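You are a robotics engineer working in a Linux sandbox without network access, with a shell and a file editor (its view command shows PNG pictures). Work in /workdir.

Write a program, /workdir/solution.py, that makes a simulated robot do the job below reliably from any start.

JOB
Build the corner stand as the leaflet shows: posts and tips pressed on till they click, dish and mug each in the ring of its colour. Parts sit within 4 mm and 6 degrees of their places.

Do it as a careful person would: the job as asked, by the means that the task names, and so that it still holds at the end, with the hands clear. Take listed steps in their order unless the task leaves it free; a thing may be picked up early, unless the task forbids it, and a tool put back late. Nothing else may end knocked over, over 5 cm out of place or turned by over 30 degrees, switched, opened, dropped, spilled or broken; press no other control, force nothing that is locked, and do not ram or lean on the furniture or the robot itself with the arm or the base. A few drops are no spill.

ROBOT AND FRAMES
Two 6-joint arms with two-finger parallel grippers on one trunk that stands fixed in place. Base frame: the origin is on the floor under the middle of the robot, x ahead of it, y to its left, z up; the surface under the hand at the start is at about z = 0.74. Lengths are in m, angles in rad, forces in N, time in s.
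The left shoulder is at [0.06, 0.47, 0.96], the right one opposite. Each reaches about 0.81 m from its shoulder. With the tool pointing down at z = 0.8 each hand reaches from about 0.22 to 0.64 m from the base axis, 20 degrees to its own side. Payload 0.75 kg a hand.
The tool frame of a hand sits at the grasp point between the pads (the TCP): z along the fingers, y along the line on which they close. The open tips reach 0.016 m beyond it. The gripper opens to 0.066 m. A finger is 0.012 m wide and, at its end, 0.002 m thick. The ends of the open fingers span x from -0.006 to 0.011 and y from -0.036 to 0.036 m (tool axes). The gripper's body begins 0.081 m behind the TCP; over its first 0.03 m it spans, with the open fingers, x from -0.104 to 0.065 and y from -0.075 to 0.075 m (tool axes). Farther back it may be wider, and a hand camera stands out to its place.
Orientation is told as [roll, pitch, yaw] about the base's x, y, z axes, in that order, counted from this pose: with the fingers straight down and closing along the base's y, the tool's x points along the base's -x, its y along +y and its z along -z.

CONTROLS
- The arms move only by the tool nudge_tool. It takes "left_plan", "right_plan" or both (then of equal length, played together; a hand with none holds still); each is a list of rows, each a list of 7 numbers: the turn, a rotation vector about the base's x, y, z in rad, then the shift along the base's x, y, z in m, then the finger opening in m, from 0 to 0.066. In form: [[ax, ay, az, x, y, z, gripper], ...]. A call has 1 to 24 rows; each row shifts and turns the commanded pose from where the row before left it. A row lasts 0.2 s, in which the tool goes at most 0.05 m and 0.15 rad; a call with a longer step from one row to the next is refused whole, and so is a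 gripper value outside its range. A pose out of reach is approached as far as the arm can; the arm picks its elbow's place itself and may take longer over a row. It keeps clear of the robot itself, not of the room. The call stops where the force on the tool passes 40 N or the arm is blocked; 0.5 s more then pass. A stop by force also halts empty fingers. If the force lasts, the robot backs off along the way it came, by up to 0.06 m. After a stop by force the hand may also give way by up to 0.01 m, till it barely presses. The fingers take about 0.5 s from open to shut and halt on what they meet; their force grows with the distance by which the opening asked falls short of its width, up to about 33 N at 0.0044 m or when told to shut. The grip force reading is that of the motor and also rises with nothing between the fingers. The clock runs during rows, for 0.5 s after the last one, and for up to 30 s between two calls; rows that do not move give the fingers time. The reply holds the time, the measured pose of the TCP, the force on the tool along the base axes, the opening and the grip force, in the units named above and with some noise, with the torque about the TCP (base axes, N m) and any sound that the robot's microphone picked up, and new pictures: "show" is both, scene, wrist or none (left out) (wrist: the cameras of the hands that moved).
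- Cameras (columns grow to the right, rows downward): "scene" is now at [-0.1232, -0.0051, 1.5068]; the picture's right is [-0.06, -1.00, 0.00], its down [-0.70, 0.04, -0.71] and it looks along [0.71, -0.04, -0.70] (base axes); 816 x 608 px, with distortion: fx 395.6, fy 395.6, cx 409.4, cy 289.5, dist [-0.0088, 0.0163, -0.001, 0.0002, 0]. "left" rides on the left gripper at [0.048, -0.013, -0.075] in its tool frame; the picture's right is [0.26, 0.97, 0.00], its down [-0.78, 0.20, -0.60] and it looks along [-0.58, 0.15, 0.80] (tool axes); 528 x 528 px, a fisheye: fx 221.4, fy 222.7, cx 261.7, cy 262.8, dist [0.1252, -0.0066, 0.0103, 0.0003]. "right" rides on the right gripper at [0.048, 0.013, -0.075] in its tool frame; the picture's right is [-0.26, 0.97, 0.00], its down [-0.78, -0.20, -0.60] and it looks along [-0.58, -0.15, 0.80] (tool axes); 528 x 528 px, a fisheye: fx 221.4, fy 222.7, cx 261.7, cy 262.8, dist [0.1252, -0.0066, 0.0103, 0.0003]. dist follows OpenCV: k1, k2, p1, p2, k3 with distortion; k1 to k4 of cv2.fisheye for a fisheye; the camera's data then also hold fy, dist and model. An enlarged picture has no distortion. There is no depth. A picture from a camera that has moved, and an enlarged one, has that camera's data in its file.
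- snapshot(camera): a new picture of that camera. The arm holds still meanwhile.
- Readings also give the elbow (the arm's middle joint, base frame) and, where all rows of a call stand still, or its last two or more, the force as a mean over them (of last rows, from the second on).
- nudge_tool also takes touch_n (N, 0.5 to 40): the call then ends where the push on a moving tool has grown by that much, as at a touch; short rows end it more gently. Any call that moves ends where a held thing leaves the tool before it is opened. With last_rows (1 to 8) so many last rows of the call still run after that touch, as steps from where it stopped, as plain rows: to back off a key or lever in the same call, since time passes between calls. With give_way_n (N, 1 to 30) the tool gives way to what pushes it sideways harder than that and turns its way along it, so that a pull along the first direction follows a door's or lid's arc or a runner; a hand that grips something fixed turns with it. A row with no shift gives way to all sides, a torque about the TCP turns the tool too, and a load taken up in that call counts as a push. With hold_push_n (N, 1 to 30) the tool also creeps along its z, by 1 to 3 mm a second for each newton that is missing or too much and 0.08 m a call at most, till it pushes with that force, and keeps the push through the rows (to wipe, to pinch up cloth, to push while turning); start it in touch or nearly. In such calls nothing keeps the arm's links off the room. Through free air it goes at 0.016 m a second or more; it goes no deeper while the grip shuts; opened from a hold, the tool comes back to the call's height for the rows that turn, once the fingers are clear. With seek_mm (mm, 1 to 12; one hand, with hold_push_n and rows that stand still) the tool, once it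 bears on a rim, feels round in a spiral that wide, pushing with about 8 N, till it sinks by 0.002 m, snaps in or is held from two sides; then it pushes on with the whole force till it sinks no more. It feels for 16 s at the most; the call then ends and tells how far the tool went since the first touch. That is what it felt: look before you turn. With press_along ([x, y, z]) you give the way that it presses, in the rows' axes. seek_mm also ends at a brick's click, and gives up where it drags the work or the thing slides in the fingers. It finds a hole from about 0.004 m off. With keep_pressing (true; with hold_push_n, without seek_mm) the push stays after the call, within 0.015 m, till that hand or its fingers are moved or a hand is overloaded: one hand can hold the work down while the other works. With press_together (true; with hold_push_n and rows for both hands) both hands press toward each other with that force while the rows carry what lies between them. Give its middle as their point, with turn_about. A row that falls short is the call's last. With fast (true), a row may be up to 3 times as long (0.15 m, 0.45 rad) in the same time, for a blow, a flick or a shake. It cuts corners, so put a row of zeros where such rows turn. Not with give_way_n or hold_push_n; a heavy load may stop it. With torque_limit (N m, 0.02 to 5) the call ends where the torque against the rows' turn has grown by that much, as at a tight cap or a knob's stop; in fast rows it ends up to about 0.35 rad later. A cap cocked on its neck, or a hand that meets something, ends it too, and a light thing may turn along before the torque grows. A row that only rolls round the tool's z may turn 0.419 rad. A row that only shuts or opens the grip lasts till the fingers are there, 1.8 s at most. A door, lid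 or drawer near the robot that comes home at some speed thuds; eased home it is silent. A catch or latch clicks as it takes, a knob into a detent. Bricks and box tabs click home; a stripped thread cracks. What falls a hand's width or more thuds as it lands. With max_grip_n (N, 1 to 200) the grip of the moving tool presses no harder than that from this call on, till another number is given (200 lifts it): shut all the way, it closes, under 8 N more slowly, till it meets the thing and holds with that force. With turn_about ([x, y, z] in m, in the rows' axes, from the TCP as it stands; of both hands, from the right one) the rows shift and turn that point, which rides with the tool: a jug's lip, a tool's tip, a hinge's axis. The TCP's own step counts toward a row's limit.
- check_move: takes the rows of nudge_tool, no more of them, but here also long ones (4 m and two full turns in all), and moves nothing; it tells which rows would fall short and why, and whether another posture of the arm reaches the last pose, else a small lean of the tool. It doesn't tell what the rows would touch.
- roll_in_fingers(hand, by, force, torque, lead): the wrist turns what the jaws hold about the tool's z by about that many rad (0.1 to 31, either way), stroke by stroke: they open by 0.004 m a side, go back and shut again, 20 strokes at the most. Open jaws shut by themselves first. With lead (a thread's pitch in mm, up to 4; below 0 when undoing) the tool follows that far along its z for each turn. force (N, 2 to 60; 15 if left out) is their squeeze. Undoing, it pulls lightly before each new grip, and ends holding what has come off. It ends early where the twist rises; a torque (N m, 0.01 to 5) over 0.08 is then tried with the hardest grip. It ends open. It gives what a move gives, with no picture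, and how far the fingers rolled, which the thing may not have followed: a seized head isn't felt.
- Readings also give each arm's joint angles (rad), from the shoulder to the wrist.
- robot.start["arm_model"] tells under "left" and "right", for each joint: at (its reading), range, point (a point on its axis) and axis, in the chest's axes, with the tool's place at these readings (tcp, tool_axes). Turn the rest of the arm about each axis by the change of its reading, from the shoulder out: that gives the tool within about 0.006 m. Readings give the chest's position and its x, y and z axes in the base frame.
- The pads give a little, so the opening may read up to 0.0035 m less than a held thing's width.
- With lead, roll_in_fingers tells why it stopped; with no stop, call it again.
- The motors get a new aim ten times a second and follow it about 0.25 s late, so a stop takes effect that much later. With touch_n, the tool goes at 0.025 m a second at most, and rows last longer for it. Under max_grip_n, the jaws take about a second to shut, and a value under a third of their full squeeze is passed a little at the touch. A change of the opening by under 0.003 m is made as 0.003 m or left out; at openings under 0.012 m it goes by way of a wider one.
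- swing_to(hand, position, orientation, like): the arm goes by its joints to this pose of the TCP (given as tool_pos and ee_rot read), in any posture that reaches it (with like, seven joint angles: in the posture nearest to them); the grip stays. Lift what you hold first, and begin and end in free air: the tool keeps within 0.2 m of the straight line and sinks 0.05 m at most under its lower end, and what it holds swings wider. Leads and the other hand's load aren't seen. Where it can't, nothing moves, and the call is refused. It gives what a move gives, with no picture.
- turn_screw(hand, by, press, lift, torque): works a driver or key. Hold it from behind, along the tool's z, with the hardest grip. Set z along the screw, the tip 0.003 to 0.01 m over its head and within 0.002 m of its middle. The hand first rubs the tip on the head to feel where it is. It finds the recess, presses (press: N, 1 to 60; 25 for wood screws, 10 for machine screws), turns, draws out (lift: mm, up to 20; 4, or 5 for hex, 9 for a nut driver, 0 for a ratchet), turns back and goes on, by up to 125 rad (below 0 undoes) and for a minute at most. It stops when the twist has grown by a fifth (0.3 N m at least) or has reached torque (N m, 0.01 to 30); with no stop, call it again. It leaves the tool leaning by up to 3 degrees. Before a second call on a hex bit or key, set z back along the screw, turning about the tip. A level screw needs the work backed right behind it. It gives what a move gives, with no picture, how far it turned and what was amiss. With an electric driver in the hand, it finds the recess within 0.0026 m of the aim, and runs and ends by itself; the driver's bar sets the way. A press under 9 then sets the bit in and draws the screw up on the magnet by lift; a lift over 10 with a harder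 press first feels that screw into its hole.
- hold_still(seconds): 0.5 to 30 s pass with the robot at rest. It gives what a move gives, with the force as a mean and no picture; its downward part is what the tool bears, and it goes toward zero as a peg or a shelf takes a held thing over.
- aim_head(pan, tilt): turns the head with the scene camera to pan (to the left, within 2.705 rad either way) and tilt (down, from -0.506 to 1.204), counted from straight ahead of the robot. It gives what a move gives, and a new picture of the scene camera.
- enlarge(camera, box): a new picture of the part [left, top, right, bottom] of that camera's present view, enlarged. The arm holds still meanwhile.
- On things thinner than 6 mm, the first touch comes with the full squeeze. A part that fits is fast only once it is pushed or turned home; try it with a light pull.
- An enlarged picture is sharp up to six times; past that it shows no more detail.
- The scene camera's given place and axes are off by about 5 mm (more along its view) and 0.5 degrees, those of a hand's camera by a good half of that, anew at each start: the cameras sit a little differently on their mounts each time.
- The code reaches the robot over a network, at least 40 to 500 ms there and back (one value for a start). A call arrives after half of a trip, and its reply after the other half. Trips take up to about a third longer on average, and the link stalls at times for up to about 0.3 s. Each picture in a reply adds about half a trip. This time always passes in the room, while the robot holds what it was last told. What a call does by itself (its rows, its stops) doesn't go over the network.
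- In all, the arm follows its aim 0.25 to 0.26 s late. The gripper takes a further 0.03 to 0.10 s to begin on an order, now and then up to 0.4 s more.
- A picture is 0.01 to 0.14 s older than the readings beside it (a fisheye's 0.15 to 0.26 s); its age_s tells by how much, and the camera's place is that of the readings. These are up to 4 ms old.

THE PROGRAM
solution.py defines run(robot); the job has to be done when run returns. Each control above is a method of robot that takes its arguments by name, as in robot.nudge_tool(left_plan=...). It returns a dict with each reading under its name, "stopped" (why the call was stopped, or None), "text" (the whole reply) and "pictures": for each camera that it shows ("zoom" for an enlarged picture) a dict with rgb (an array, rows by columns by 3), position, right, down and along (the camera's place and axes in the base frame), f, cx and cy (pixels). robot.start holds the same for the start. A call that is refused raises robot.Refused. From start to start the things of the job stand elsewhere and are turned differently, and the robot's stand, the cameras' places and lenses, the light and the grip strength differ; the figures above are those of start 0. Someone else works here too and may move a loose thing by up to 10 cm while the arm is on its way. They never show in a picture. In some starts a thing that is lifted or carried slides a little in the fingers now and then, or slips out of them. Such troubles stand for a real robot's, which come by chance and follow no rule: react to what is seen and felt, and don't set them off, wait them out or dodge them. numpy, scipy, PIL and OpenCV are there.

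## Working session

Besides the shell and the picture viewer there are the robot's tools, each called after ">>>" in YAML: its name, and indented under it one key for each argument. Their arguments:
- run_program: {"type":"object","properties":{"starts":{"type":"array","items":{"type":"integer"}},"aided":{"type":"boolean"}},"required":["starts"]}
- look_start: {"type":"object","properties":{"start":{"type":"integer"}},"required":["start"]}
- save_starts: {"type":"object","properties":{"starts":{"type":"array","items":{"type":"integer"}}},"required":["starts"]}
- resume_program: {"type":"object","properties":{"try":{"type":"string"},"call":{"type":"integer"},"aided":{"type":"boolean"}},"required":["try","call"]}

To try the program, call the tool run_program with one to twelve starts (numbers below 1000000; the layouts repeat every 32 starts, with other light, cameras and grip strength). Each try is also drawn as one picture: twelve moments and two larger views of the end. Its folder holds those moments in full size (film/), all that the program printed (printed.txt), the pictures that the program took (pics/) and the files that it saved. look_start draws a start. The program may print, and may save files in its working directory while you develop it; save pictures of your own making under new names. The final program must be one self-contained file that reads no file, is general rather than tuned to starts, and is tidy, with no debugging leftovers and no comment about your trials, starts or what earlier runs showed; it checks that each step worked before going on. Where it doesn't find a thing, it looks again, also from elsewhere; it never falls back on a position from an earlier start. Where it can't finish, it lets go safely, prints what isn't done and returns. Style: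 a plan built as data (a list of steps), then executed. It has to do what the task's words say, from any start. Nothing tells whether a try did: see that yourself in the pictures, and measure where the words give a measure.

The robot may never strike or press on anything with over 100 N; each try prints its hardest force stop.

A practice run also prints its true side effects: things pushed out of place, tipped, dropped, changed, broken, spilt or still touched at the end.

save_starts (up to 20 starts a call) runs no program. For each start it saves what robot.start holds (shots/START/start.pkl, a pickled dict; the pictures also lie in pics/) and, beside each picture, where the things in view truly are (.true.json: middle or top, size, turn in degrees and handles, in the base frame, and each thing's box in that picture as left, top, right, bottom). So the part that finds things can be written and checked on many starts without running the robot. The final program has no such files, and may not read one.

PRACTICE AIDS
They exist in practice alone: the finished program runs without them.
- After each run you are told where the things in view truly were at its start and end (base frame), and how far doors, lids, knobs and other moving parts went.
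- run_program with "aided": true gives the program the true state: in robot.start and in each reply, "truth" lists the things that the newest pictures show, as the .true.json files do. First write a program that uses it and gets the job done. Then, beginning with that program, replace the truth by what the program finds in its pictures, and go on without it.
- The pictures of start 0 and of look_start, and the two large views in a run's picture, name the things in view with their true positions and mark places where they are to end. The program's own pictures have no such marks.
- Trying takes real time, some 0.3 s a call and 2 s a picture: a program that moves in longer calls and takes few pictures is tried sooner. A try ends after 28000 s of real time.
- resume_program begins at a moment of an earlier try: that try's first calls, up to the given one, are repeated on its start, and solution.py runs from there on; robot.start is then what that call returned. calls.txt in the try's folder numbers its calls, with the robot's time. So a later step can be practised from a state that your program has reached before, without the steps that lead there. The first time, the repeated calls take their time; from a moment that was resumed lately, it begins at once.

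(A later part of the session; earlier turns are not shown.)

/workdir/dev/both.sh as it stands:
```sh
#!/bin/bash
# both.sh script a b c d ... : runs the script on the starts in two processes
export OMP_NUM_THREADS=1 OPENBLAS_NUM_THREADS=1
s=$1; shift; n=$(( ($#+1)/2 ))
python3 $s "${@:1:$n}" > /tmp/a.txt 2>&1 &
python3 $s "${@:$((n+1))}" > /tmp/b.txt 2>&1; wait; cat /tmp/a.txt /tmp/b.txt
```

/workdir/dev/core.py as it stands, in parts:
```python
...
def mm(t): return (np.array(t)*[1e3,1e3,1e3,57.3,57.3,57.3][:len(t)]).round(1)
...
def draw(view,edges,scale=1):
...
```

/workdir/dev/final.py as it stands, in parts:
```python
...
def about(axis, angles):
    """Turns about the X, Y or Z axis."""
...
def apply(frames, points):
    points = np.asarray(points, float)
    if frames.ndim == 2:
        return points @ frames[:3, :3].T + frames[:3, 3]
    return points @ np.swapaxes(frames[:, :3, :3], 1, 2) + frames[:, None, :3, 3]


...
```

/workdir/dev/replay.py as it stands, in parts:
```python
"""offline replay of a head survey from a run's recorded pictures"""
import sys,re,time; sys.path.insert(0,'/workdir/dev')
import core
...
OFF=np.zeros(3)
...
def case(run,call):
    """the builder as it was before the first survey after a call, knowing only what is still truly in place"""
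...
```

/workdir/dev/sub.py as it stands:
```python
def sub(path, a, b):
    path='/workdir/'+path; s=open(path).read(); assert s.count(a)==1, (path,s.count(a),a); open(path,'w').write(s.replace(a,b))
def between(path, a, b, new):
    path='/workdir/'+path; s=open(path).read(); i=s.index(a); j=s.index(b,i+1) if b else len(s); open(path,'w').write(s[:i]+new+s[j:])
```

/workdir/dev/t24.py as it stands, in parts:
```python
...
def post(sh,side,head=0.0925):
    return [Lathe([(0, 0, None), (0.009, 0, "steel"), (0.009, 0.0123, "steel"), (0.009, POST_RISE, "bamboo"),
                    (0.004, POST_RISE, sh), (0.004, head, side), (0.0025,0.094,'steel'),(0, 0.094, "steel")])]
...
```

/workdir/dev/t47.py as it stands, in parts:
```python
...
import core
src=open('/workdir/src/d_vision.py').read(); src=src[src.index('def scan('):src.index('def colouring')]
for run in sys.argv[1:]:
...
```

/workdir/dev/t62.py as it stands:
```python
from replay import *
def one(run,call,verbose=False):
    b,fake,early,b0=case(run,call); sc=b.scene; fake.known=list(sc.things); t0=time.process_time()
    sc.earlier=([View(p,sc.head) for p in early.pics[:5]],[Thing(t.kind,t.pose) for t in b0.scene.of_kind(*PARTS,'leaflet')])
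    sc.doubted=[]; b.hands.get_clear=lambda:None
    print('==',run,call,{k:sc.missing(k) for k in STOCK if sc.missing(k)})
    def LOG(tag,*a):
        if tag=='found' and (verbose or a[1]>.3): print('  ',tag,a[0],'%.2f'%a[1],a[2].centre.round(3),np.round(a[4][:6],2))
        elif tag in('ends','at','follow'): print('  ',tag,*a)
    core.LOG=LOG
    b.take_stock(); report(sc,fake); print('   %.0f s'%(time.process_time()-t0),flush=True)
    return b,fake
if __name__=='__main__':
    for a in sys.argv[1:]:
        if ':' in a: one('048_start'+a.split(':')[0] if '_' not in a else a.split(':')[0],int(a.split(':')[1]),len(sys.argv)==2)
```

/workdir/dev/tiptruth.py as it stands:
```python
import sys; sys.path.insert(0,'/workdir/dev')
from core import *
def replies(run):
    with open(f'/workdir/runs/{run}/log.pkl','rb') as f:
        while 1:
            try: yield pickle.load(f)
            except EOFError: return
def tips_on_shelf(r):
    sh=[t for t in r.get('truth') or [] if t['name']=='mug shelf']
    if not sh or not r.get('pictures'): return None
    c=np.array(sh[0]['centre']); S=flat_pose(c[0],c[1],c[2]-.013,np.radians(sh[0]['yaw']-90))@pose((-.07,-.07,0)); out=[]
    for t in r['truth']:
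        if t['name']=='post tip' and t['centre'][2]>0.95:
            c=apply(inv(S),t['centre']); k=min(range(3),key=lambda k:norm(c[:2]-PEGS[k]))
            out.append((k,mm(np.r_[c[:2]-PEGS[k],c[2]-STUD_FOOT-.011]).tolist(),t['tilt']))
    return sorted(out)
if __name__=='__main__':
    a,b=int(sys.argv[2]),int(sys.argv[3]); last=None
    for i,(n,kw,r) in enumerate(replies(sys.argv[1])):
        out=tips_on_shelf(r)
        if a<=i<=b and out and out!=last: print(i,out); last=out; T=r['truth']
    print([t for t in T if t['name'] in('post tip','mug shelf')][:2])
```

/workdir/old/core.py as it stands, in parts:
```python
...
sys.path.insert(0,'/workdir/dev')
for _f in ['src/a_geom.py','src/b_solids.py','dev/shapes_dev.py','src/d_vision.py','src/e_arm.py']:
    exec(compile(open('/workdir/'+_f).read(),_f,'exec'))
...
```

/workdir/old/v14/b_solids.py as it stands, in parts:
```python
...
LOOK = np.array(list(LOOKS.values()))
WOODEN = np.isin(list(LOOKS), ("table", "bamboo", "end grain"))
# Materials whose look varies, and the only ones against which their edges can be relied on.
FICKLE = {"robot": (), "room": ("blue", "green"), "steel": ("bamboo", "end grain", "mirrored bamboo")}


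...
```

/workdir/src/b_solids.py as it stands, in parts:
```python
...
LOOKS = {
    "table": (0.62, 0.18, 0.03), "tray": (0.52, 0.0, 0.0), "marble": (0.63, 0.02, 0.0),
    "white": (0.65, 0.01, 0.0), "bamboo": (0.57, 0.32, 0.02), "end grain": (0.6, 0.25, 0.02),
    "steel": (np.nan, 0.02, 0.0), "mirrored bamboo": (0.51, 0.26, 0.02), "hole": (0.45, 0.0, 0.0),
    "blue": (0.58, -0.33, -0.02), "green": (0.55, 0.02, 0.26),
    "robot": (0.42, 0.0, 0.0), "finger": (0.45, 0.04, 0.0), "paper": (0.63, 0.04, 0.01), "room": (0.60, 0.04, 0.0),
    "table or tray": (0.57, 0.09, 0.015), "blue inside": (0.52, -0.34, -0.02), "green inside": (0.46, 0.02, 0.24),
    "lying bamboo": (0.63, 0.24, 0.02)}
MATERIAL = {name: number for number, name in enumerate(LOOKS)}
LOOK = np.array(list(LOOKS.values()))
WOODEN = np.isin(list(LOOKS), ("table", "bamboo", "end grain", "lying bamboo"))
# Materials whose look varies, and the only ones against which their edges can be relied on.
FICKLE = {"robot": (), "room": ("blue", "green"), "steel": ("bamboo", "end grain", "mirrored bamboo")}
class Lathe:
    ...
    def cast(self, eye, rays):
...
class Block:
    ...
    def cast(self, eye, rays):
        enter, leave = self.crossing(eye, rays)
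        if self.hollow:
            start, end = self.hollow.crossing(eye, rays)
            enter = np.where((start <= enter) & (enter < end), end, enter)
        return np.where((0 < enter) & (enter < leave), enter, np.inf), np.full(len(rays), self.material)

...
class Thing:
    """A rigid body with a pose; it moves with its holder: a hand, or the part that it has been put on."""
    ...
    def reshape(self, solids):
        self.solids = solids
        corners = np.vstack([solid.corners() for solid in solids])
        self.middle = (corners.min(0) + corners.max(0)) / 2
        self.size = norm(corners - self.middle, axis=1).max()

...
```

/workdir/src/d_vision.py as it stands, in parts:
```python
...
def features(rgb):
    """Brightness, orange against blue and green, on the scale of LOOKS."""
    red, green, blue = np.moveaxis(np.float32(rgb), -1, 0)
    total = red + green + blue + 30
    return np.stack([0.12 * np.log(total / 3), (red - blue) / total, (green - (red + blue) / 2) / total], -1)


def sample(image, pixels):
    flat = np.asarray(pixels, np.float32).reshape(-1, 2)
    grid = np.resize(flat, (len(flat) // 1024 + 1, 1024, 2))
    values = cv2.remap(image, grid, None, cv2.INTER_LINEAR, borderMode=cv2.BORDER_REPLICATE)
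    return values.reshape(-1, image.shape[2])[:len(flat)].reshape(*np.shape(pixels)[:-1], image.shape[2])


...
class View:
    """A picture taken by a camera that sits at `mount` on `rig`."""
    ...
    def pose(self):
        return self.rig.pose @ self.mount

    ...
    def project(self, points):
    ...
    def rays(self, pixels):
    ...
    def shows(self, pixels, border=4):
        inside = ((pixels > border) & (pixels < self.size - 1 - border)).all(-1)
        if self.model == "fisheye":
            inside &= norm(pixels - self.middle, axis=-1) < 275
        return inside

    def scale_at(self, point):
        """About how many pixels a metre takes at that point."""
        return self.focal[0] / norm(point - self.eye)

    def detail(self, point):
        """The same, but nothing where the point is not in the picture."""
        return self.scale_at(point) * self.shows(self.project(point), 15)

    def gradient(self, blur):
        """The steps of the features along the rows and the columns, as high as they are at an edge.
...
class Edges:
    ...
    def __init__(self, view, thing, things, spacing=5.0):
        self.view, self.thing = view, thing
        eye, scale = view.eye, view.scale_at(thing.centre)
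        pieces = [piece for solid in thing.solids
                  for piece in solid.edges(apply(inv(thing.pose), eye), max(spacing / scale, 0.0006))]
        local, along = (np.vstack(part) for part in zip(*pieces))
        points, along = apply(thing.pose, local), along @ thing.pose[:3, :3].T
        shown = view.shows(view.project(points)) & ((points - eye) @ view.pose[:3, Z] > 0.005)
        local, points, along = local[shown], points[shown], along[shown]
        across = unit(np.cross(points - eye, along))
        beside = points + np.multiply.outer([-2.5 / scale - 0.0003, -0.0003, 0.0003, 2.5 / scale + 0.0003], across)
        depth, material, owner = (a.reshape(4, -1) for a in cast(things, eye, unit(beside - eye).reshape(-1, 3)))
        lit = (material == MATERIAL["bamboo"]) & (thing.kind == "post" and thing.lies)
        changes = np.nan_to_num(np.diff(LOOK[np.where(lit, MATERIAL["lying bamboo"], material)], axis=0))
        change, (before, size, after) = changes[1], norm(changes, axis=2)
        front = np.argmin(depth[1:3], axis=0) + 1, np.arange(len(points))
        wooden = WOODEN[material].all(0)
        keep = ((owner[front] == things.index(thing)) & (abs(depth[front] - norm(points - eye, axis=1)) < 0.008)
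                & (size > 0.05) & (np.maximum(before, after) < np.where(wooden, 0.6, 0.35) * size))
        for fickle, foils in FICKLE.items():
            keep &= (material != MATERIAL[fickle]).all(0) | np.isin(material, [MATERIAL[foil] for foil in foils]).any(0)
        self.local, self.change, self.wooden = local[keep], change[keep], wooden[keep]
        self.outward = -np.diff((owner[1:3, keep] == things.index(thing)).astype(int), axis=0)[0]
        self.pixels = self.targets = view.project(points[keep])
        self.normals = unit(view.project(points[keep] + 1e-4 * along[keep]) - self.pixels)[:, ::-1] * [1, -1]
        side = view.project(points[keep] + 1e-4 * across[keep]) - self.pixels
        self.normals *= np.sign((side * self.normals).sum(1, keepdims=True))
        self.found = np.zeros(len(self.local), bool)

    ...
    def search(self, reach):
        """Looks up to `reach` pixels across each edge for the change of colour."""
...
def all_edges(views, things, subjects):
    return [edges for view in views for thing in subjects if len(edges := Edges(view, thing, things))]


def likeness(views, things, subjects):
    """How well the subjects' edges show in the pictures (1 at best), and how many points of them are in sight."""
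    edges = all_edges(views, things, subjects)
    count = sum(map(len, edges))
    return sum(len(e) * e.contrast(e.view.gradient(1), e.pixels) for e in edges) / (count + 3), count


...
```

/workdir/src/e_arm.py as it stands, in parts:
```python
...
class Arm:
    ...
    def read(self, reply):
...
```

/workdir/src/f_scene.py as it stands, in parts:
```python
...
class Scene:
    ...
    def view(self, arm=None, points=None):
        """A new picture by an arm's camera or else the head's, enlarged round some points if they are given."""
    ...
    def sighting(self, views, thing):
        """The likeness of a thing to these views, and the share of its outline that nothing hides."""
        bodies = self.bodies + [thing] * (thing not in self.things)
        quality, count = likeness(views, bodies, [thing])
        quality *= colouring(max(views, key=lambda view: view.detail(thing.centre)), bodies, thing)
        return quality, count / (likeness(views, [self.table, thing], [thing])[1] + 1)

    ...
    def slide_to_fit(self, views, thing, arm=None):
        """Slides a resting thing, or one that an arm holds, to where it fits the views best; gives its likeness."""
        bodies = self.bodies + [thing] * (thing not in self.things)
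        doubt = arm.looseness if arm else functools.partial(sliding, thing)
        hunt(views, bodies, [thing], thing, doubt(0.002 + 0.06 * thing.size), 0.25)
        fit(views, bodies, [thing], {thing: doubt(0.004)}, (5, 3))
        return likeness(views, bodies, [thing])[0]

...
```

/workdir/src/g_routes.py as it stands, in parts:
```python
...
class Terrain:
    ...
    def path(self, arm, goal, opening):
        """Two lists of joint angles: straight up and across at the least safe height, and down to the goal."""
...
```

View /workdir/pics/t.png

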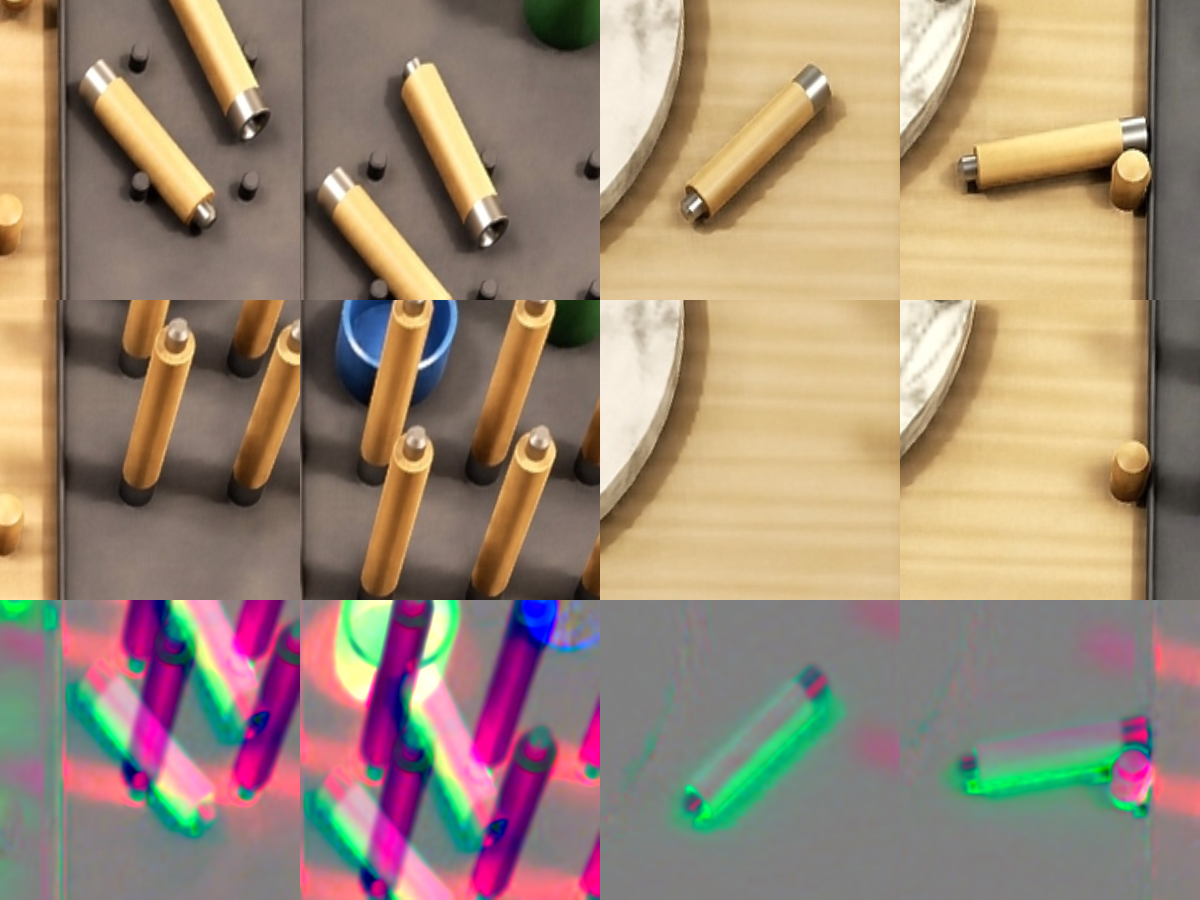

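```bash
cd /workdir; cat > dev/t71.py <<'EOF'
from replay import *
ims=[]
for a in sys.argv[1:]:
    run,call='048_start'+a.split(':')[0],int(a.split(':')[1])
    b,fake,early,b0=case(run,call); sc=b.scene
    views=[View(p,sc.head) for p in fake.pics[:5]]
    for u in fake.truth:
        if u['name']=='bamboo post' and abs(u['tilt']-90)<25:
            c=np.array(u['centre'])+OFF; v=max(views,key=lambda v:v.detail(c))
            t=Thing('post',pose(c)@about(Z,np.radians(u['yaw']-90))@about(Y,np.pi/2)@pose((0,0,-.047)))
            q0=sc.sighting(views,t); p0=t.centre; sc.slide_to_fit(views,t); print(a,OFF,q0,sc.sighting(views,t),mm(t.centre-p0))
            E=all_edges([v],sc.bodies+[t],[t]); e=E[0]; e.search(3)
            g=e.view.gradient(1); steps=sample(g,e.pixels); x,y=np.float32(GRADIENT_UNIT*e.normals).T[...,None]; ac=x*steps[...,:3]+y*steps[...,3:]
            for k in range(0,len(e),5): print('   ',e.local[k].round(3),e.change[k].round(2),ac[k].round(2),e.wooden[k])
            im=draw(v,E); x,y=v.project(c).astype(int); im=np.pad(im,((100,100),(100,100),(0,0)))[y:y+200,x:x+200]
            ims.append(cv2.resize(im,None,fx=2,fy=2))
cv2.imwrite('/workdir/pics/t.png',np.hstack(ims)[...,::-1])
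EOF
cd dev; time python3 t71.py 4011:431 4021:110 4014:116
```

```text
4011:431 [-0.0023  0.0048 -0.    ] (np.float32(0.36012805), 1.0196078431372548) (np.float32(0.35594732), 1.0196078431372548) [ 1.1 -0.4  0. ]
    [-0.004  0.     0.092] [0.   0.24 0.02] [-0.01  0.01 -0.  ] False
    [-0.009  0.     0.012] [ 0.   -0.22 -0.02] [ 0.   -0.05 -0.02] False
    [ 0.006 -0.007  0.012] [-0.11 -0.24 -0.02] [-0.12 -0.1  -0.01] False
    [-0.002 -0.003  0.085] [ 0.09 -0.01  0.  ] [ 0.07 -0.03  0.02] False
    [-0.002  0.009  0.085] [-0.08 -0.25 -0.02] [-0.04 -0.08 -0.02] False
    [-0.005  0.007  0.018] [0.11 0.24 0.02] [0.09 0.01 0.03] False
    [-0.005  0.007  0.037] [0.11 0.24 0.02] [0.09 0.02 0.04] False
    [-0.005  0.007  0.056] [0.11 0.24 0.02] [0.1  0.   0.03] False
    [-0.005  0.007  0.075] [0.11 0.24 0.02] [ 0.09 -0.    0.04] False
    [ 0.005 -0.008  0.022] [-0.11 -0.24 -0.02] [-0.14 -0.04 -0.05] False
    [ 0.005 -0.008  0.041] [-0.11 -0.24 -0.02] [-0.15 -0.   -0.02] False
    [ 0.005 -0.008  0.072] [-0.11 -0.24 -0.02] [-0.18  0.04 -0.02] False
    [-0.002  0.003  0.091] [-0.01  0.26  0.02] [ 0.06 -0.03  0.01] False
4011:431 [-0.0023  0.0048 -0.    ] (np.float32(0.326532), 0.9652777777777778) (np.float32(0.2643865), 0.9652777777777778) [ 0.3 -0.8 -0. ]
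    [0.002 0.003 0.092] [-0.01  0.26  0.02] [ 0.06 -0.02  0.01] False
    [-0.003 -0.002  0.092] [-0.01  0.26  0.02] [ 0.06 -0.01  0.01] False
    [-0.007  0.006  0.012] [ 0.   -0.22 -0.02] [ 0.01 -0.09 -0.01] False
    [-0.003  0.008  0.085] [0.11 0.24 0.02] [ 0.14 -0.    0.01] False
    [-0.003 -0.008  0.085] [0.11 0.24 0.02] [0.07 0.02 0.02] False
    [0.005 0.008 0.035] [0.11 0.24 0.02] [0.12 0.07 0.01] False
    [0.005 0.008 0.055] [0.11 0.24 0.02] [ 0.13  0.03 -0.  ] False
    [0.005 0.008 0.075] [0.11 0.24 0.02] [0.11 0.07 0.02] False
    [-0.005 -0.008  0.026] [-0.11 -0.24 -0.02] [-0.23  0.2   0.  ] False
    [-0.005 -0.008  0.047] [-0.11 -0.24 -0.02] [-0.1   0.01 -0.03] False
    [-0.005 -0.008  0.067] [-0.11 -0.24 -0.02] [-0.09 -0.01 -0.03] False
    [0.002 0.003 0.091] [-0.01  0.26  0.02] [ 0.09 -0.09  0.01] False
4021:110 [ 0.0044  0.0076 -0.    ] (np.float32(0.3608111), 0.9926470588235294) (np.float32(0.58709687), 0.993006993006993) [ -2.2 -14.3   0. ]
    [-0.002  0.003  0.092] [-0.11  0.08 -0.01] [-0.    0.01  0.  ] False
    [-0.009  0.002  0.012] [ 0.   -0.22 -0.02] [-0.02  0.04 -0.01] False
    [-0.003  0.008  0.085] [ 0.01  0.06 -0.01] [-0.07  0.07  0.  ] True
    [-0.003 -0.008  0.085] [ 0.01  0.06 -0.01] [-0.03  0.05 -0.  ] True
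    [-0.004  0.008  0.026] [ 0.01  0.06 -0.01] [-0.02  0.06 -0.  ] True
    [-0.004  0.008  0.047] [ 0.01  0.06 -0.01] [-0.03  0.07 -0.  ] True
    [-0.004  0.008  0.067] [ 0.01  0.06 -0.01] [-0.03  0.06  0.01] True
    [ 0.004 -0.008  0.018] [-0.01 -0.06  0.01] [ 0.04 -0.05  0.01] True
    [ 0.004 -0.008  0.039] [-0.01 -0.06  0.01] [ 0.03 -0.05  0.  ] True
    [ 0.004 -0.008  0.059] [-0.01 -0.06  0.01] [ 0.03 -0.03  0.  ] True
    [ 0.004 -0.008  0.079] [-0.01 -0.06  0.01] [ 0.03 -0.04  0.01] True
    [-0.    -0.003  0.093] [ 0.11 -0.08  0.01] [ 0.   -0.01  0.  ] False
4014:116 [-0.0094 -0.0015  0.    ] (np.float32(0.2731158), 0.8758620689655172) (np.float32(0.6077692), 0.7328767123287672) [-9.2  2.   0. ]
    [-0.007  0.006  0.012] [ 0.   -0.22 -0.02] [-0.07  0.06 -0.01] False
    [ 0.001 -0.009  0.012] [ 0.   -0.22 -0.02] [-0.03  0.05  0.  ] False
    [-0.005  0.007  0.023] [ 0.01  0.06 -0.01] [-0.01  0.03  0.  ] True
    [-0.005  0.007  0.044] [ 0.01  0.06 -0.01] [-0.01  0.03 -0.  ] True
    [-0.005  0.007  0.066] [ 0.01  0.06 -0.01] [-0.01  0.03  0.  ] True
    [ 0.005 -0.007  0.014] [-0.01 -0.06  0.01] [ 0.11 -0.09  0.01] True
    [ 0.005 -0.007  0.036] [-0.01 -0.06  0.01] [ 0.07 -0.03  0.  ] True
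    [ 0.005 -0.007  0.057] [-0.01 -0.06  0.01] [ 0.06 -0.04  0.01] True
    [ 0.005 -0.007  0.079] [-0.01 -0.06  0.01] [ 0.08 -0.06  0.04] True
real	0m1.353s
user	0m1.367s
sys	0m0.147s
```

View /workdir/pics/t.png

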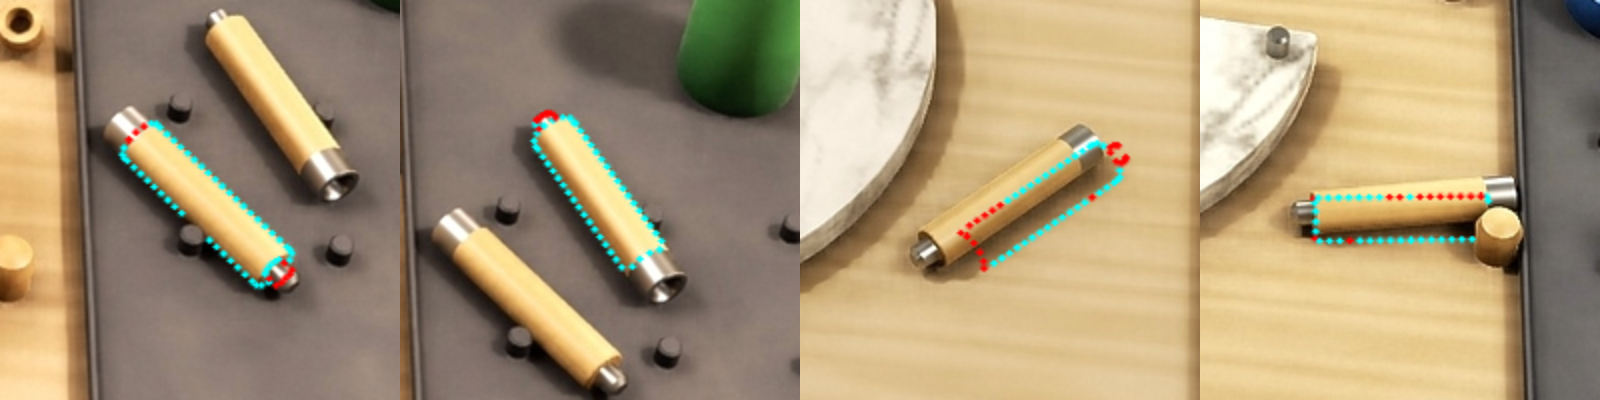

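```bash
cd /workdir; cp -r src old/v15; cat > /tmp/e.py <<'EOF'
import sys; sys.path.insert(0,'/workdir/dev')
from sub import *
sub('src/b_solids.py','''    "lying bamboo": (0.63, 0.24, 0.02)}''','''    "lit bamboo": (0.63, 0.25, 0.02), "lit steel": (np.nan, 0.04, 0.0)}''')
sub('src/b_solids.py','''WOODEN = np.isin(list(LOOKS), ("table", "bamboo", "end grain", "lying bamboo"))
''','''WOODEN = np.isin(list(LOOKS), ("table", "bamboo", "end grain"))
LIT = {"bamboo": "lit bamboo", "end grain": "lit bamboo", "steel": "lit steel", "mirrored bamboo": "lit steel"}
AS_LIT = np.array([MATERIAL[LIT.get(name, name)] for name in LOOKS])  # for a lying post, which faces the lamps
''')
sub('src/d_vision.py','''        lit = (material == MATERIAL["bamboo"]) & (thing.kind == "post" and thing.lies)
        changes = np.nan_to_num(np.diff(LOOK[np.where(lit, MATERIAL["lying bamboo"], material)], axis=0))
        change, (before, size, after) = changes[1], norm(changes, axis=2)
''','''        lit = thing.kind == "post" and thing.lies
        material = AS_LIT[material] if lit else material
        changes = np.nan_to_num(np.diff(LOOK[material], axis=0))
        change, (before, size, after) = changes[1], norm(changes, axis=2)
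        change[lit & (abs(change[:, 0]) > 0.1), 1:] /= 5  # the colour of a bright thing bleeds into the dark
''')
EOF
python3 /tmp/e.py; cd dev; sed -i 's/^            for k in range(0,len(e),5).*$//' t71.py; python3 t71.py 4011:431 4021:110 4014:116
```

```text
4011:431 [-0.0023  0.0048 -0.    ] (np.float32(0.67506254), 0.6511627906976745) (np.float32(0.6999998), 0.6542056074766355) [ 0.3 -1.2 -0. ]
4011:431 [-0.0023  0.0048 -0.    ] (np.float32(0.8094237), 0.5863874345549738) (np.float32(0.814266), 0.5863874345549738) [ 0.3 -0.8  0. ]
4021:110 [ 0.0044  0.0076 -0.    ] (np.float32(-0.0029758052), 0.9947089947089947) (np.float32(0.33514917), 0.9948453608247423) [-11.6  -4.7  -0. ]
4014:116 [-0.0094 -0.0015  0.    ] (np.float32(-0.0760858), 0.8894230769230769) (np.float32(0.38943365), 0.6713615023474179) [-9.   2.1  0. ]
```

View /workdir/pics/t.png

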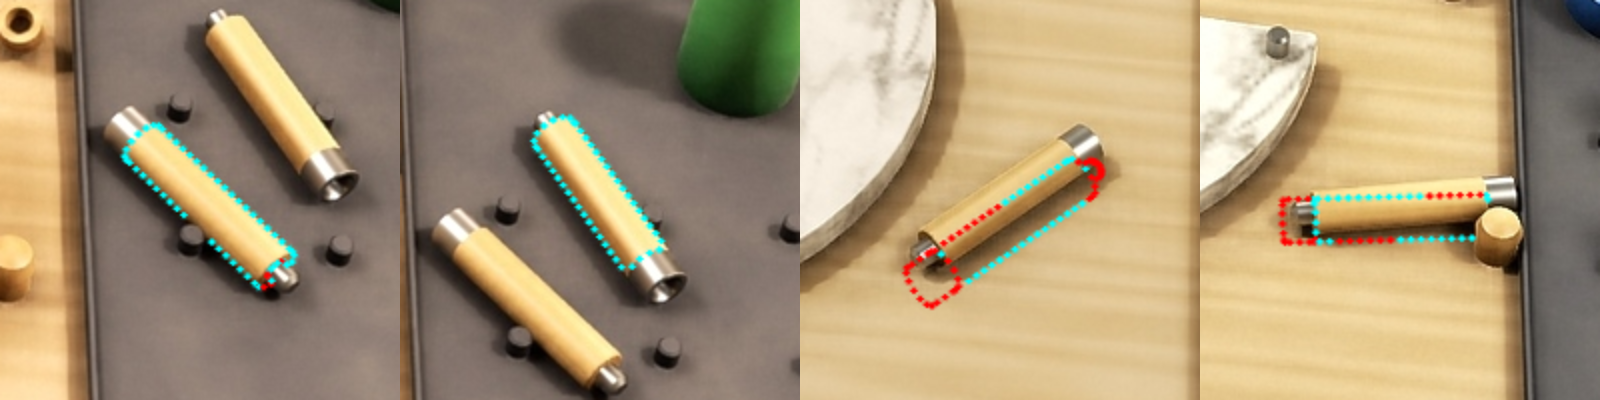

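```bash
cd /workdir; cat > dev/t71.py <<'EOF'
from replay import *
ims=[]
for a in sys.argv[1:]:
    run,call='048_start'+a.split(':')[0],int(a.split(':')[1])
    b,fake,early,b0=case(run,call); sc=b.scene
    views=[View(p,sc.head) for p in fake.pics[:5]]
    for u in fake.truth:
        if u['name']=='bamboo post' and abs(u['tilt']-90)<25 and u['centre'][2]<.752:
            c=np.array(u['centre'])+OFF; v=max(views,key=lambda v:v.detail(c))
            R=about(Z,np.radians(u['yaw']+90)); T=lambda d:Thing('post',pose(c)@R@pose((0,d,0))@about(Y,np.pi/2)@pose((0,0,-.047)))
            print([round(float(likeness([v],sc.bodies+[t],[t])[0]),2) for t in map(T,np.arange(-.012,.0121,.001))])
            line=apply(pose(c)@R,np.stack(np.broadcast_arrays(np.linspace(-.02,.02,15)[:,None],np.arange(-.024,.0241,.0015)[None],0),-1))
            f=features(sample(v.rgb,v.project(line))).mean(0); print((f.T*100).round().astype(int))
            t=T(0)
            q0=sc.sighting(views,t); p0=t.centre; sc.slide_to_fit(views,t); print(a,OFF,q0,sc.sighting(views,t),mm(t.centre-p0))
            E=all_edges([v],sc.bodies+[t],[t]); e=E[0]; e.search(3)
            im=draw(v,E); x,y=v.project(c).astype(int); im=np.pad(im,((100,100),(100,100),(0,0)))[y:y+200,x:x+200]
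            ims.append(cv2.resize(im,None,fx=2,fy=2))
cv2.imwrite('/workdir/pics/t.png',np.hstack(ims)[...,::-1])
EOF
cd dev; python3 t71.py 4021:110 4014:116
```

```text
[-0.02, -0.07, -0.18, -0.17, -0.14, -0.13, -0.14, -0.1, -0.05, 0.13, 0.34, 0.32, 0.22, 0.46, 0.31, 0.18, -0.05, -0.16, -0.12, -0.09, -0.1, -0.05, 0.08, 0.25, 0.28]
[[63 63 63 63 63 63 62 62 62 62 62 63 64 64 64 64 64 63 61 60 58 58 57 53 52 53 54 56 57 58 60 62 62]
 [15 15 15 15 15 15 15 15 17 18 19 19 17 16 15 15 14 16 20 25 29 29 27 29 25 22 22 21 21 21 18 16 15]
 [ 2  2  2  2  2  2  2  2  2  3  3  3  3  3  3  3  2  2  2  2  2  1  1  1  1  1  1  1  1  1  2  2  2]]
4021:110 [ 0.0044  0.0076 -0.    ] (np.float32(0.16285376), 0.9952830188679245) (np.float32(0.2167861), 0.9952830188679245) [ 0.6 -1.   0. ]
[-0.1, -0.12, -0.13, -0.12, -0.1, -0.09, -0.07, -0.05, -0.0, 0.03, 0.11, 0.08, 0.02, 0.02, 0.1, 0.25, 0.23, 0.26, 0.28, 0.25, 0.22, 0.24, 0.27, 0.29, 0.27]
[[64 64 64 64 64 64 64 64 63 63 64 65 65 65 65 64 64 64 63 62 61 60 59 56 53 48 49 50 53 56 59 60 61]
 [15 15 14 14 14 14 14 15 16 16 15 13 13 14 15 16 17 19 21 24 25 26 28 30 31 35 26 24 22 22 20 19 18]
 [ 3  3  2  2  2  2  2  2  3  3  3  4  4  4  4  4  4  3  3  3  3  2  2  1  0  1  0  1  1  1  1  1  2]]
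4014:116 [-0.0094 -0.0015  0.    ] (np.float32(-0.004645786), 0.8190045248868778) (np.float32(0.3207332), 0.75) [-6.4 -1.4  0. ]
```

View /workdir/pics/t.png

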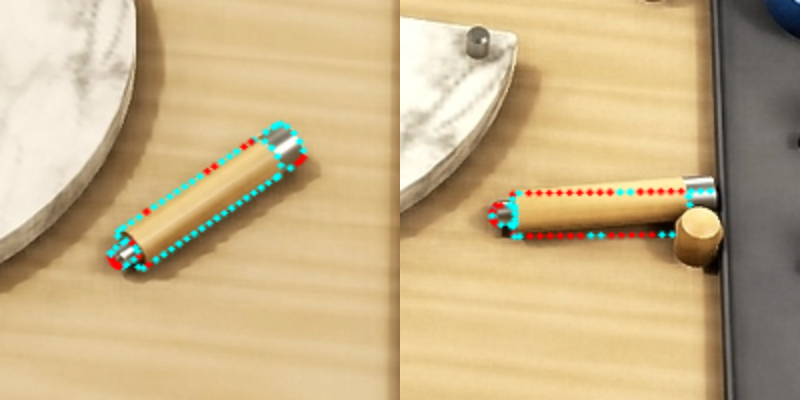

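```bash
cd /workdir; sed -i 's/"lit bamboo": (0.63, 0.25, 0.02)/"lit bamboo": (0.675, 0.2, 0.025)/' src/b_solids.py; cd dev; python3 t71.py 4021:110 4014:116 | grep -v '^ *\[ *\[\|^ \['; cd ..; time bash dev/both.sh dev/t62.py 4011:404 4021:110 4011:111 4011:431 4001:61 4014:116 | cut -c1-170
```

```text
[-0.03, -0.06, -0.07, -0.04, -0.02, -0.04, -0.09, -0.05, -0.01, 0.18, 0.3, 0.35, 0.37, 0.38, 0.31, 0.01, -0.1, -0.17, -0.18, -0.17, -0.17, -0.17, -0.19, -0.24, -0.23]
4021:110 [ 0.0044  0.0076 -0.    ] (np.float32(0.29058635), 0.9952380952380953) (np.float32(0.3277356), 0.9952380952380953) [ 0.8 -0.8  0. ]
[-0.06, -0.08, -0.09, -0.08, -0.06, -0.01, 0.03, 0.06, 0.17, 0.29, 0.34, 0.31, 0.34, 0.43, 0.47, 0.39, 0.14, -0.07, -0.11, -0.12, -0.14, -0.12, -0.09, -0.1, -0.13]
4014:116 [-0.0094 -0.0015  0.    ] (np.float32(0.29242328), 0.8181818181818182) (np.float32(0.4152705), 0.7882882882882883) [-1.5 -0.6  0. ]
== 048_start4011 404 {'post': 2}
   at post -0.01 0.99 [-1.6 -2.9 -6.9  2.2 -3.3  1.6]
   found post 0.81 [ 0.53  -0.188  0.754] [0.81 0.81 0.81 0.73 0.68 0.37]
   ends [(96, 61, np.float64(-0.011)), (98, 59, np.float64(-0.033)), (98, 59, np.float64(-0.032))]
   found post 0.73 [ 0.473 -0.16   0.754] [0.73 0.68 0.37 0.   0.  ]
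   ends [(92, 62, np.float64(-0.051)), (92, 63, np.float64(-0.08)), (92, 63, np.float64(-0.074))]
   NEW post [ 0.533 -0.187  0.754] axis [-0.9  -0.43  0.  ] holder None err [3.  0.6 0. ] (90, 116.0)
   NEW post [ 0.476 -0.158  0.754] axis [-0.77 -0.63 -0.  ] holder None err [-0.2 -1.4  0. ] (90, -51.0)
   missing {}
   16 s
== 048_start4021 110 {'post': 1}
   at post -0.03 0.99 [-1.5 -2.7 -6.8  1.4  0.5 -0.2]
   missing {'post': 1}
   13 s
== 048_start4011 111 {'post': 1}
   at post -0.02 0.99 [-1.9 -2.8 -7.2  2.3  0.2  0.5]
   found post 0.60 [ 0.482 -0.168  0.754] [0.6 0.  0.  0.  0.  0. ]
   ends [(92, 64, np.float64(-0.135)), (93, 65, np.float64(-0.173)), (93, 65, np.float64(-0.167))]
   NEW post [ 0.485 -0.166  0.754] axis [-0.78 -0.62 -0.  ] holder None err [-0.2 -1.2  0. ] (90, -51.0)
   missing {}
   14 s
== 048_start4011 431 {'post': 2, 'tip': 1}
   at post -0.0 0.97 [-2.1 -4.  -7.9  1.8 -2.2  0.1]
   found post 0.80 [ 0.53  -0.188  0.754] [0.8  0.8  0.8  0.74 0.68 0.  ]
   ends [(96, 60, np.float64(-0.01)), (99, 59, np.float64(-0.03)), (99, 59, np.float64(-0.035))]
   found post 0.74 [ 0.473 -0.16   0.754] [0.74 0.68 0.   0.  ]
   ends [(92, 62, np.float64(-0.052)), (92, 63, np.float64(-0.082)), (92, 63, np.float64(-0.076))]
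   found tip 0.50 [ 0.567 -0.092  0.75 ] [0.5  0.48 0.45 0.43 0.4  0.38]
   NEW post [ 0.533 -0.186  0.754] axis [-0.9  -0.44 -0.  ] holder None err [3.1 0.7 0. ] (90, 116.0)
   NEW post [ 0.476 -0.158  0.754] axis [-0.77 -0.63 -0.  ] holder None err [-0.  -1.4  0. ] (90, -51.0)
   NEW tip [ 0.567 -0.092  0.75 ] axis [-0.03  1.    0.  ] holder None err [ 6.7 -2.5 -1.5] (153, 42.0)
   missing {}
   23 s
== 048_start4001 61 {'soap shelf': 1, 'mug shelf': 1, 'post': 6, 'mug': 1, 'dish': 1, 'tip': 3}
   at post 0.0 1.0 [ -2.2   2.8 -12.3  -2.   -2.7   0.2]
   found soap shelf 0.94 [0.345 0.303 0.759] [0.94 0.94 0.53 0.53 0.53 0.53]
   found mug shelf 0.94 [0.515 0.304 0.758] [0.94 0.53 0.53 0.52 0.51 0.  ]
   found post 0.85 [ 0.47  -0.233  0.792] [0.85 0.77 0.77 0.76 0.67 0.67]
   found post 0.77 [ 0.405 -0.231  0.792] [0.77 0.77 0.77 0.67 0.67 0.6 ]
   found post 0.77 [ 0.474 -0.123  0.792] [0.77 0.77 0.67 0.67 0.6 ]
   found post 0.67 [ 0.407 -0.176  0.792] [0.67 0.67 0.6  0.  ]
   found post 0.62 [ 0.472 -0.178  0.792] [0.62 0.  ]
   found post 0.54 [ 0.43  -0.062  0.752] [0.54 0.54 0.48 0.48 0.   0.  ]
   ends [(65, 54, np.float64(0.041)), (65, 54, np.float64(0.111)), (65, 54, np.float64(0.109))]
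   found mug 0.80 [ 0.54  -0.177  0.783] [0.8  0.15 0.   0.  ]
   found dish 0.85 [ 0.644 -0.238  0.753] [0.85 0.85 0.85 0.   0.   0.  ]
   found tip 0.69 [ 0.389 -0.047  0.751] [0.69 0.56 0.43 0.4  0.4  0.39]
   found tip 0.56 [ 0.295 -0.055  0.751] [0.56 0.4  0.38 0.34 0.34 0.29]
   found tip 0.40 [ 0.363 -0.194  0.756] [0.4  0.34 0.34 0.29 0.28 0.27]
   NEW soap shelf [0.345 0.302 0.759] axis [-0. -0.  1.] holder None err [0.3 0.9 0.5] (0, -90.0)
   NEW mug shelf [0.515 0.303 0.758] axis [-0.  0.  1.] holder None err [ 0.6  0.9 -0. ] (0, -90.0)
   NEW post [ 0.47  -0.233  0.792] axis [0. 0. 1.] holder None err [-1.   0.3  0. ] (0, -92.0)
   NEW post [ 0.405 -0.231  0.792] axis [ 0. -0.  1.] holder None err [-1.3  0.2  0. ] (0, -92.0)
   NEW post [ 0.474 -0.123  0.792] axis [-0.  0.  1.] holder None err [-0.7  0.2  0. ] (0, -92.0)
   NEW post [ 0.407 -0.176  0.792] axis [-0.  0.  1.] holder None err [-0.6  0.2  0. ] (0, -92.0)
   NEW post [ 0.472 -0.178  0.792] axis [0. 0. 1.] holder None err [-0.4  0.1  0. ] (0, -92.0)
   NEW post [ 0.43  -0.062  0.752] axis [ 0.01  0.98 -0.18] holder None err [ 2.5 -0.4 -3.7] (101, 14.0)
   NEW mug [ 0.54  -0.177  0.783] axis [-0. -0.  1.] holder None err [-0.2  0.2  0. ] (0, -33.0)
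   NEW dish [ 0.644 -0.238  0.753] axis [0. 0. 1.] holder None err [ 0.7 -1.1 -0.5] (0, -125.0)
   NEW tip [ 0.389 -0.047  0.751] axis [ 0. -0.  1.] holder None err [-0.2  0.3  0. ] (0, -67.0)
   NEW tip [ 0.295 -0.055  0.751] axis [ 0. -0.  1.] holder None err [-0.4  0.4  0. ] (0, 66.0)
   NEW tip [ 0.363 -0.194  0.756] axis [-0.  0.  1.] holder None err [-0.1 -0.4  0. ] (0, 75.0)
   missing {}
   43 s
== 048_start4014 116 {'post': 1}
   at post -0.04 1.01 [-0.9  3.7 -8.3 -2.6 -2.7  0.2]
   found post 0.41 [ 0.426 -0.068  0.749] [0.41 0.   0.   0.   0.   0.  ]
   ends [(53, 73, np.float64(0.087)), (53, 73, np.float64(0.106)), (53, 73, np.float64(0.105))]
   NEW post [ 0.426 -0.068  0.749] axis [-0.16  0.99  0.  ] holder None err [-1.6 -0.7  0. ] (90, 11.0)
   missing {}
   14 s
real	1m20.768s
user	2m3.138s
sys	0m1.258s
```

```bash
cd /workdir; cat > dev/t72.py <<'EOF'
from replay import *
C=[]
for a,flip in (('4011:431',-90),('4021:110',90),('4014:116',90)):
    run,call='048_start'+a.split(':')[0],int(a.split(':')[1])
    b,fake,early,b0=case(run,call); sc=b.scene
    views=[View(p,sc.head) for p in fake.pics[:5]]
    for u in fake.truth:
        if u['name']=='bamboo post' and abs(u['tilt']-90)<25:
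            c=np.array(u['centre'])+OFF
            C.append((sc,views,pose(c)@about(Z,np.radians(u['yaw']+flip))@about(Y,np.pi/2)@pose((0,0,-.047))))
def ends(views,things,post):
    out=[]
    for view in views:
        pixels=view.project(post.centre)+post.size*1.15*view.scale_at(post.centre)*np.mgrid[-1:1:70j,-1:1:70j].reshape(2,-1).T; pixels=pixels[view.shows(pixels)]
        if len(pixels)<100: continue
        f=features(sample(view.rgb,pixels)); r=view.rays(pixels)
        A,B=[cast([Thing('post',p)]+things,view.eye,r) for p in (post.pose,post.pose@END_FOR_END)]
        a=(A[2]==0)&(B[2]!=0)&(A[1]==MATERIAL['steel']); b=(B[2]==0)&(A[2]!=0)&(B[1]==MATERIAL['steel'])
        if min(a.sum(),b.sum())>10: out.append(((f[a].mean(0)-f[b].mean(0))[:2].round(3),(f[a].std(0)-f[b].std(0))[:2].round(3)))
    return out
for bam,st in [((.675,.2,.025),.04),((.66,.225,.03),.04),((.66,.225,.03),.08),((.655,.23,.03),.1),((.66,.22,.03),.11)]:
    LOOK[MATERIAL['lit bamboo']]=bam; LOOK[MATERIAL['lit steel'],1]=st; row=[]
    for sc,views,p in C:
        t=Thing('post',p); sc.slide_to_fit(views,t); row.append('%.2f(%.0f)'%(sc.sighting(views,t)[0],1e3*norm(t.place-p[:3,3])))
        if st==.11: print(ends(views,sc.bodies,t))
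    print(bam,st,*row)
EOF
cd dev; time python3 t72.py
```

```text
(0.675, 0.2, 0.025) 0.04 0.67(1) 0.80(1) 0.33(1) 0.42(3)
(0.66, 0.225, 0.03) 0.04 0.68(1) 0.81(1) 0.41(1) 0.32(3)
(0.66, 0.225, 0.03) 0.08 0.51(1) 0.55(1) 0.42(1) 0.35(3)
(0.655, 0.23, 0.03) 0.1 0.51(1) 0.54(1) 0.39(1) 0.32(3)
[(array([0.055, 0.001], dtype=float32), array([0.022, 0.033], dtype=float32)), (array([0.081, 0.009], dtype=float32), array([-0.022,  0.025], dtype=float32)), (array([0.076, 0.014], dtype=float32), array([-0.021,  0.03 ], dtype=float32))]
[(array([-0.039, -0.01 ], dtype=float32), array([ 0.014, -0.011], dtype=float32)), (array([-0.051,  0.026], dtype=float32), array([0.045, 0.01 ], dtype=float32)), (array([-0.054,  0.031], dtype=float32), array([0.047, 0.005], dtype=float32))]
[(array([-0.01 , -0.028], dtype=float32), array([0.019, 0.047], dtype=float32)), (array([ 0.013, -0.075], dtype=float32), array([-0.009,  0.032], dtype=float32)), (array([ 0.011, -0.074], dtype=float32), array([-0.01 ,  0.029], dtype=float32))]
[(array([ 0.008, -0.11 ], dtype=float32), array([ 0.023, -0.   ], dtype=float32)), (array([ 0.023, -0.137], dtype=float32), array([0.013, 0.02 ], dtype=float32)), (array([ 0.024, -0.134], dtype=float32), array([0.012, 0.035], dtype=float32))]
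(0.66, 0.22, 0.03) 0.11 0.51(1) 0.54(1) 0.46(1) 0.38(3)
real	0m2.821s
user	0m3.045s
sys	0m0.152s
```

```bash
cd /workdir/dev; python3 - <<'EOF'
s=open('t72.py').read()
s=s[:s.index('def ends')]+'''
for bam,st in [((.66,.22,.03),(.62,.06,0)),((.66,.22,.03),(.6,.06,0)),((.66,.22,.03),(.62,.1,0)),((.66,.22,.03),(.6,.1,0)),((.66,.21,.03),(.61,.09,0)),((.655,.215,.03),(.625,.11,0))]:
    LOOK[MATERIAL['lit bamboo']]=bam; LOOK[MATERIAL['lit steel']]=st; row=[]
    for sc,views,p in C:
        for q in (p,p@END_FOR_END):
            t=Thing('post',q); sc.slide_to_fit(views,t); row.append('%.2f(%.0f)'%(sc.sighting(views,t)[0],1e3*norm(t.place-q[:3,3])))
        row.append('|')
    print(bam,st,*row)
'''
open('t72.py','w').write(s)
EOF
python3 t72.py
```

```text
(0.66, 0.22, 0.03) (0.62, 0.06, 0) 0.63(1) 0.60(12) | 0.57(1) 0.56(3) | 0.45(1) 0.32(1) | 0.36(3) 0.13(5) |
(0.66, 0.22, 0.03) (0.6, 0.06, 0) 0.65(1) 0.60(12) | 0.58(1) 0.54(3) | 0.46(1) 0.32(1) | 0.37(3) 0.14(5) |
(0.66, 0.22, 0.03) (0.62, 0.1, 0) 0.62(1) 0.59(12) | 0.56(1) 0.51(3) | 0.47(1) 0.34(1) | 0.39(3) 0.15(0) |
(0.66, 0.22, 0.03) (0.6, 0.1, 0) 0.62(1) 0.59(12) | 0.56(1) 0.50(3) | 0.49(1) 0.34(1) | 0.40(3) 0.20(0) |
(0.66, 0.21, 0.03) (0.61, 0.09, 0) 0.63(1) 0.59(12) | 0.57(1) 0.51(3) | 0.48(1) 0.38(1) | 0.43(3) 0.21(3) |
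(0.655, 0.215, 0.03) (0.625, 0.11, 0) 0.66(1) 0.56(6) | 0.62(1) 0.63(3) | 0.19(2) 0.42(12) | 0.48(4) 0.29(12) |
```

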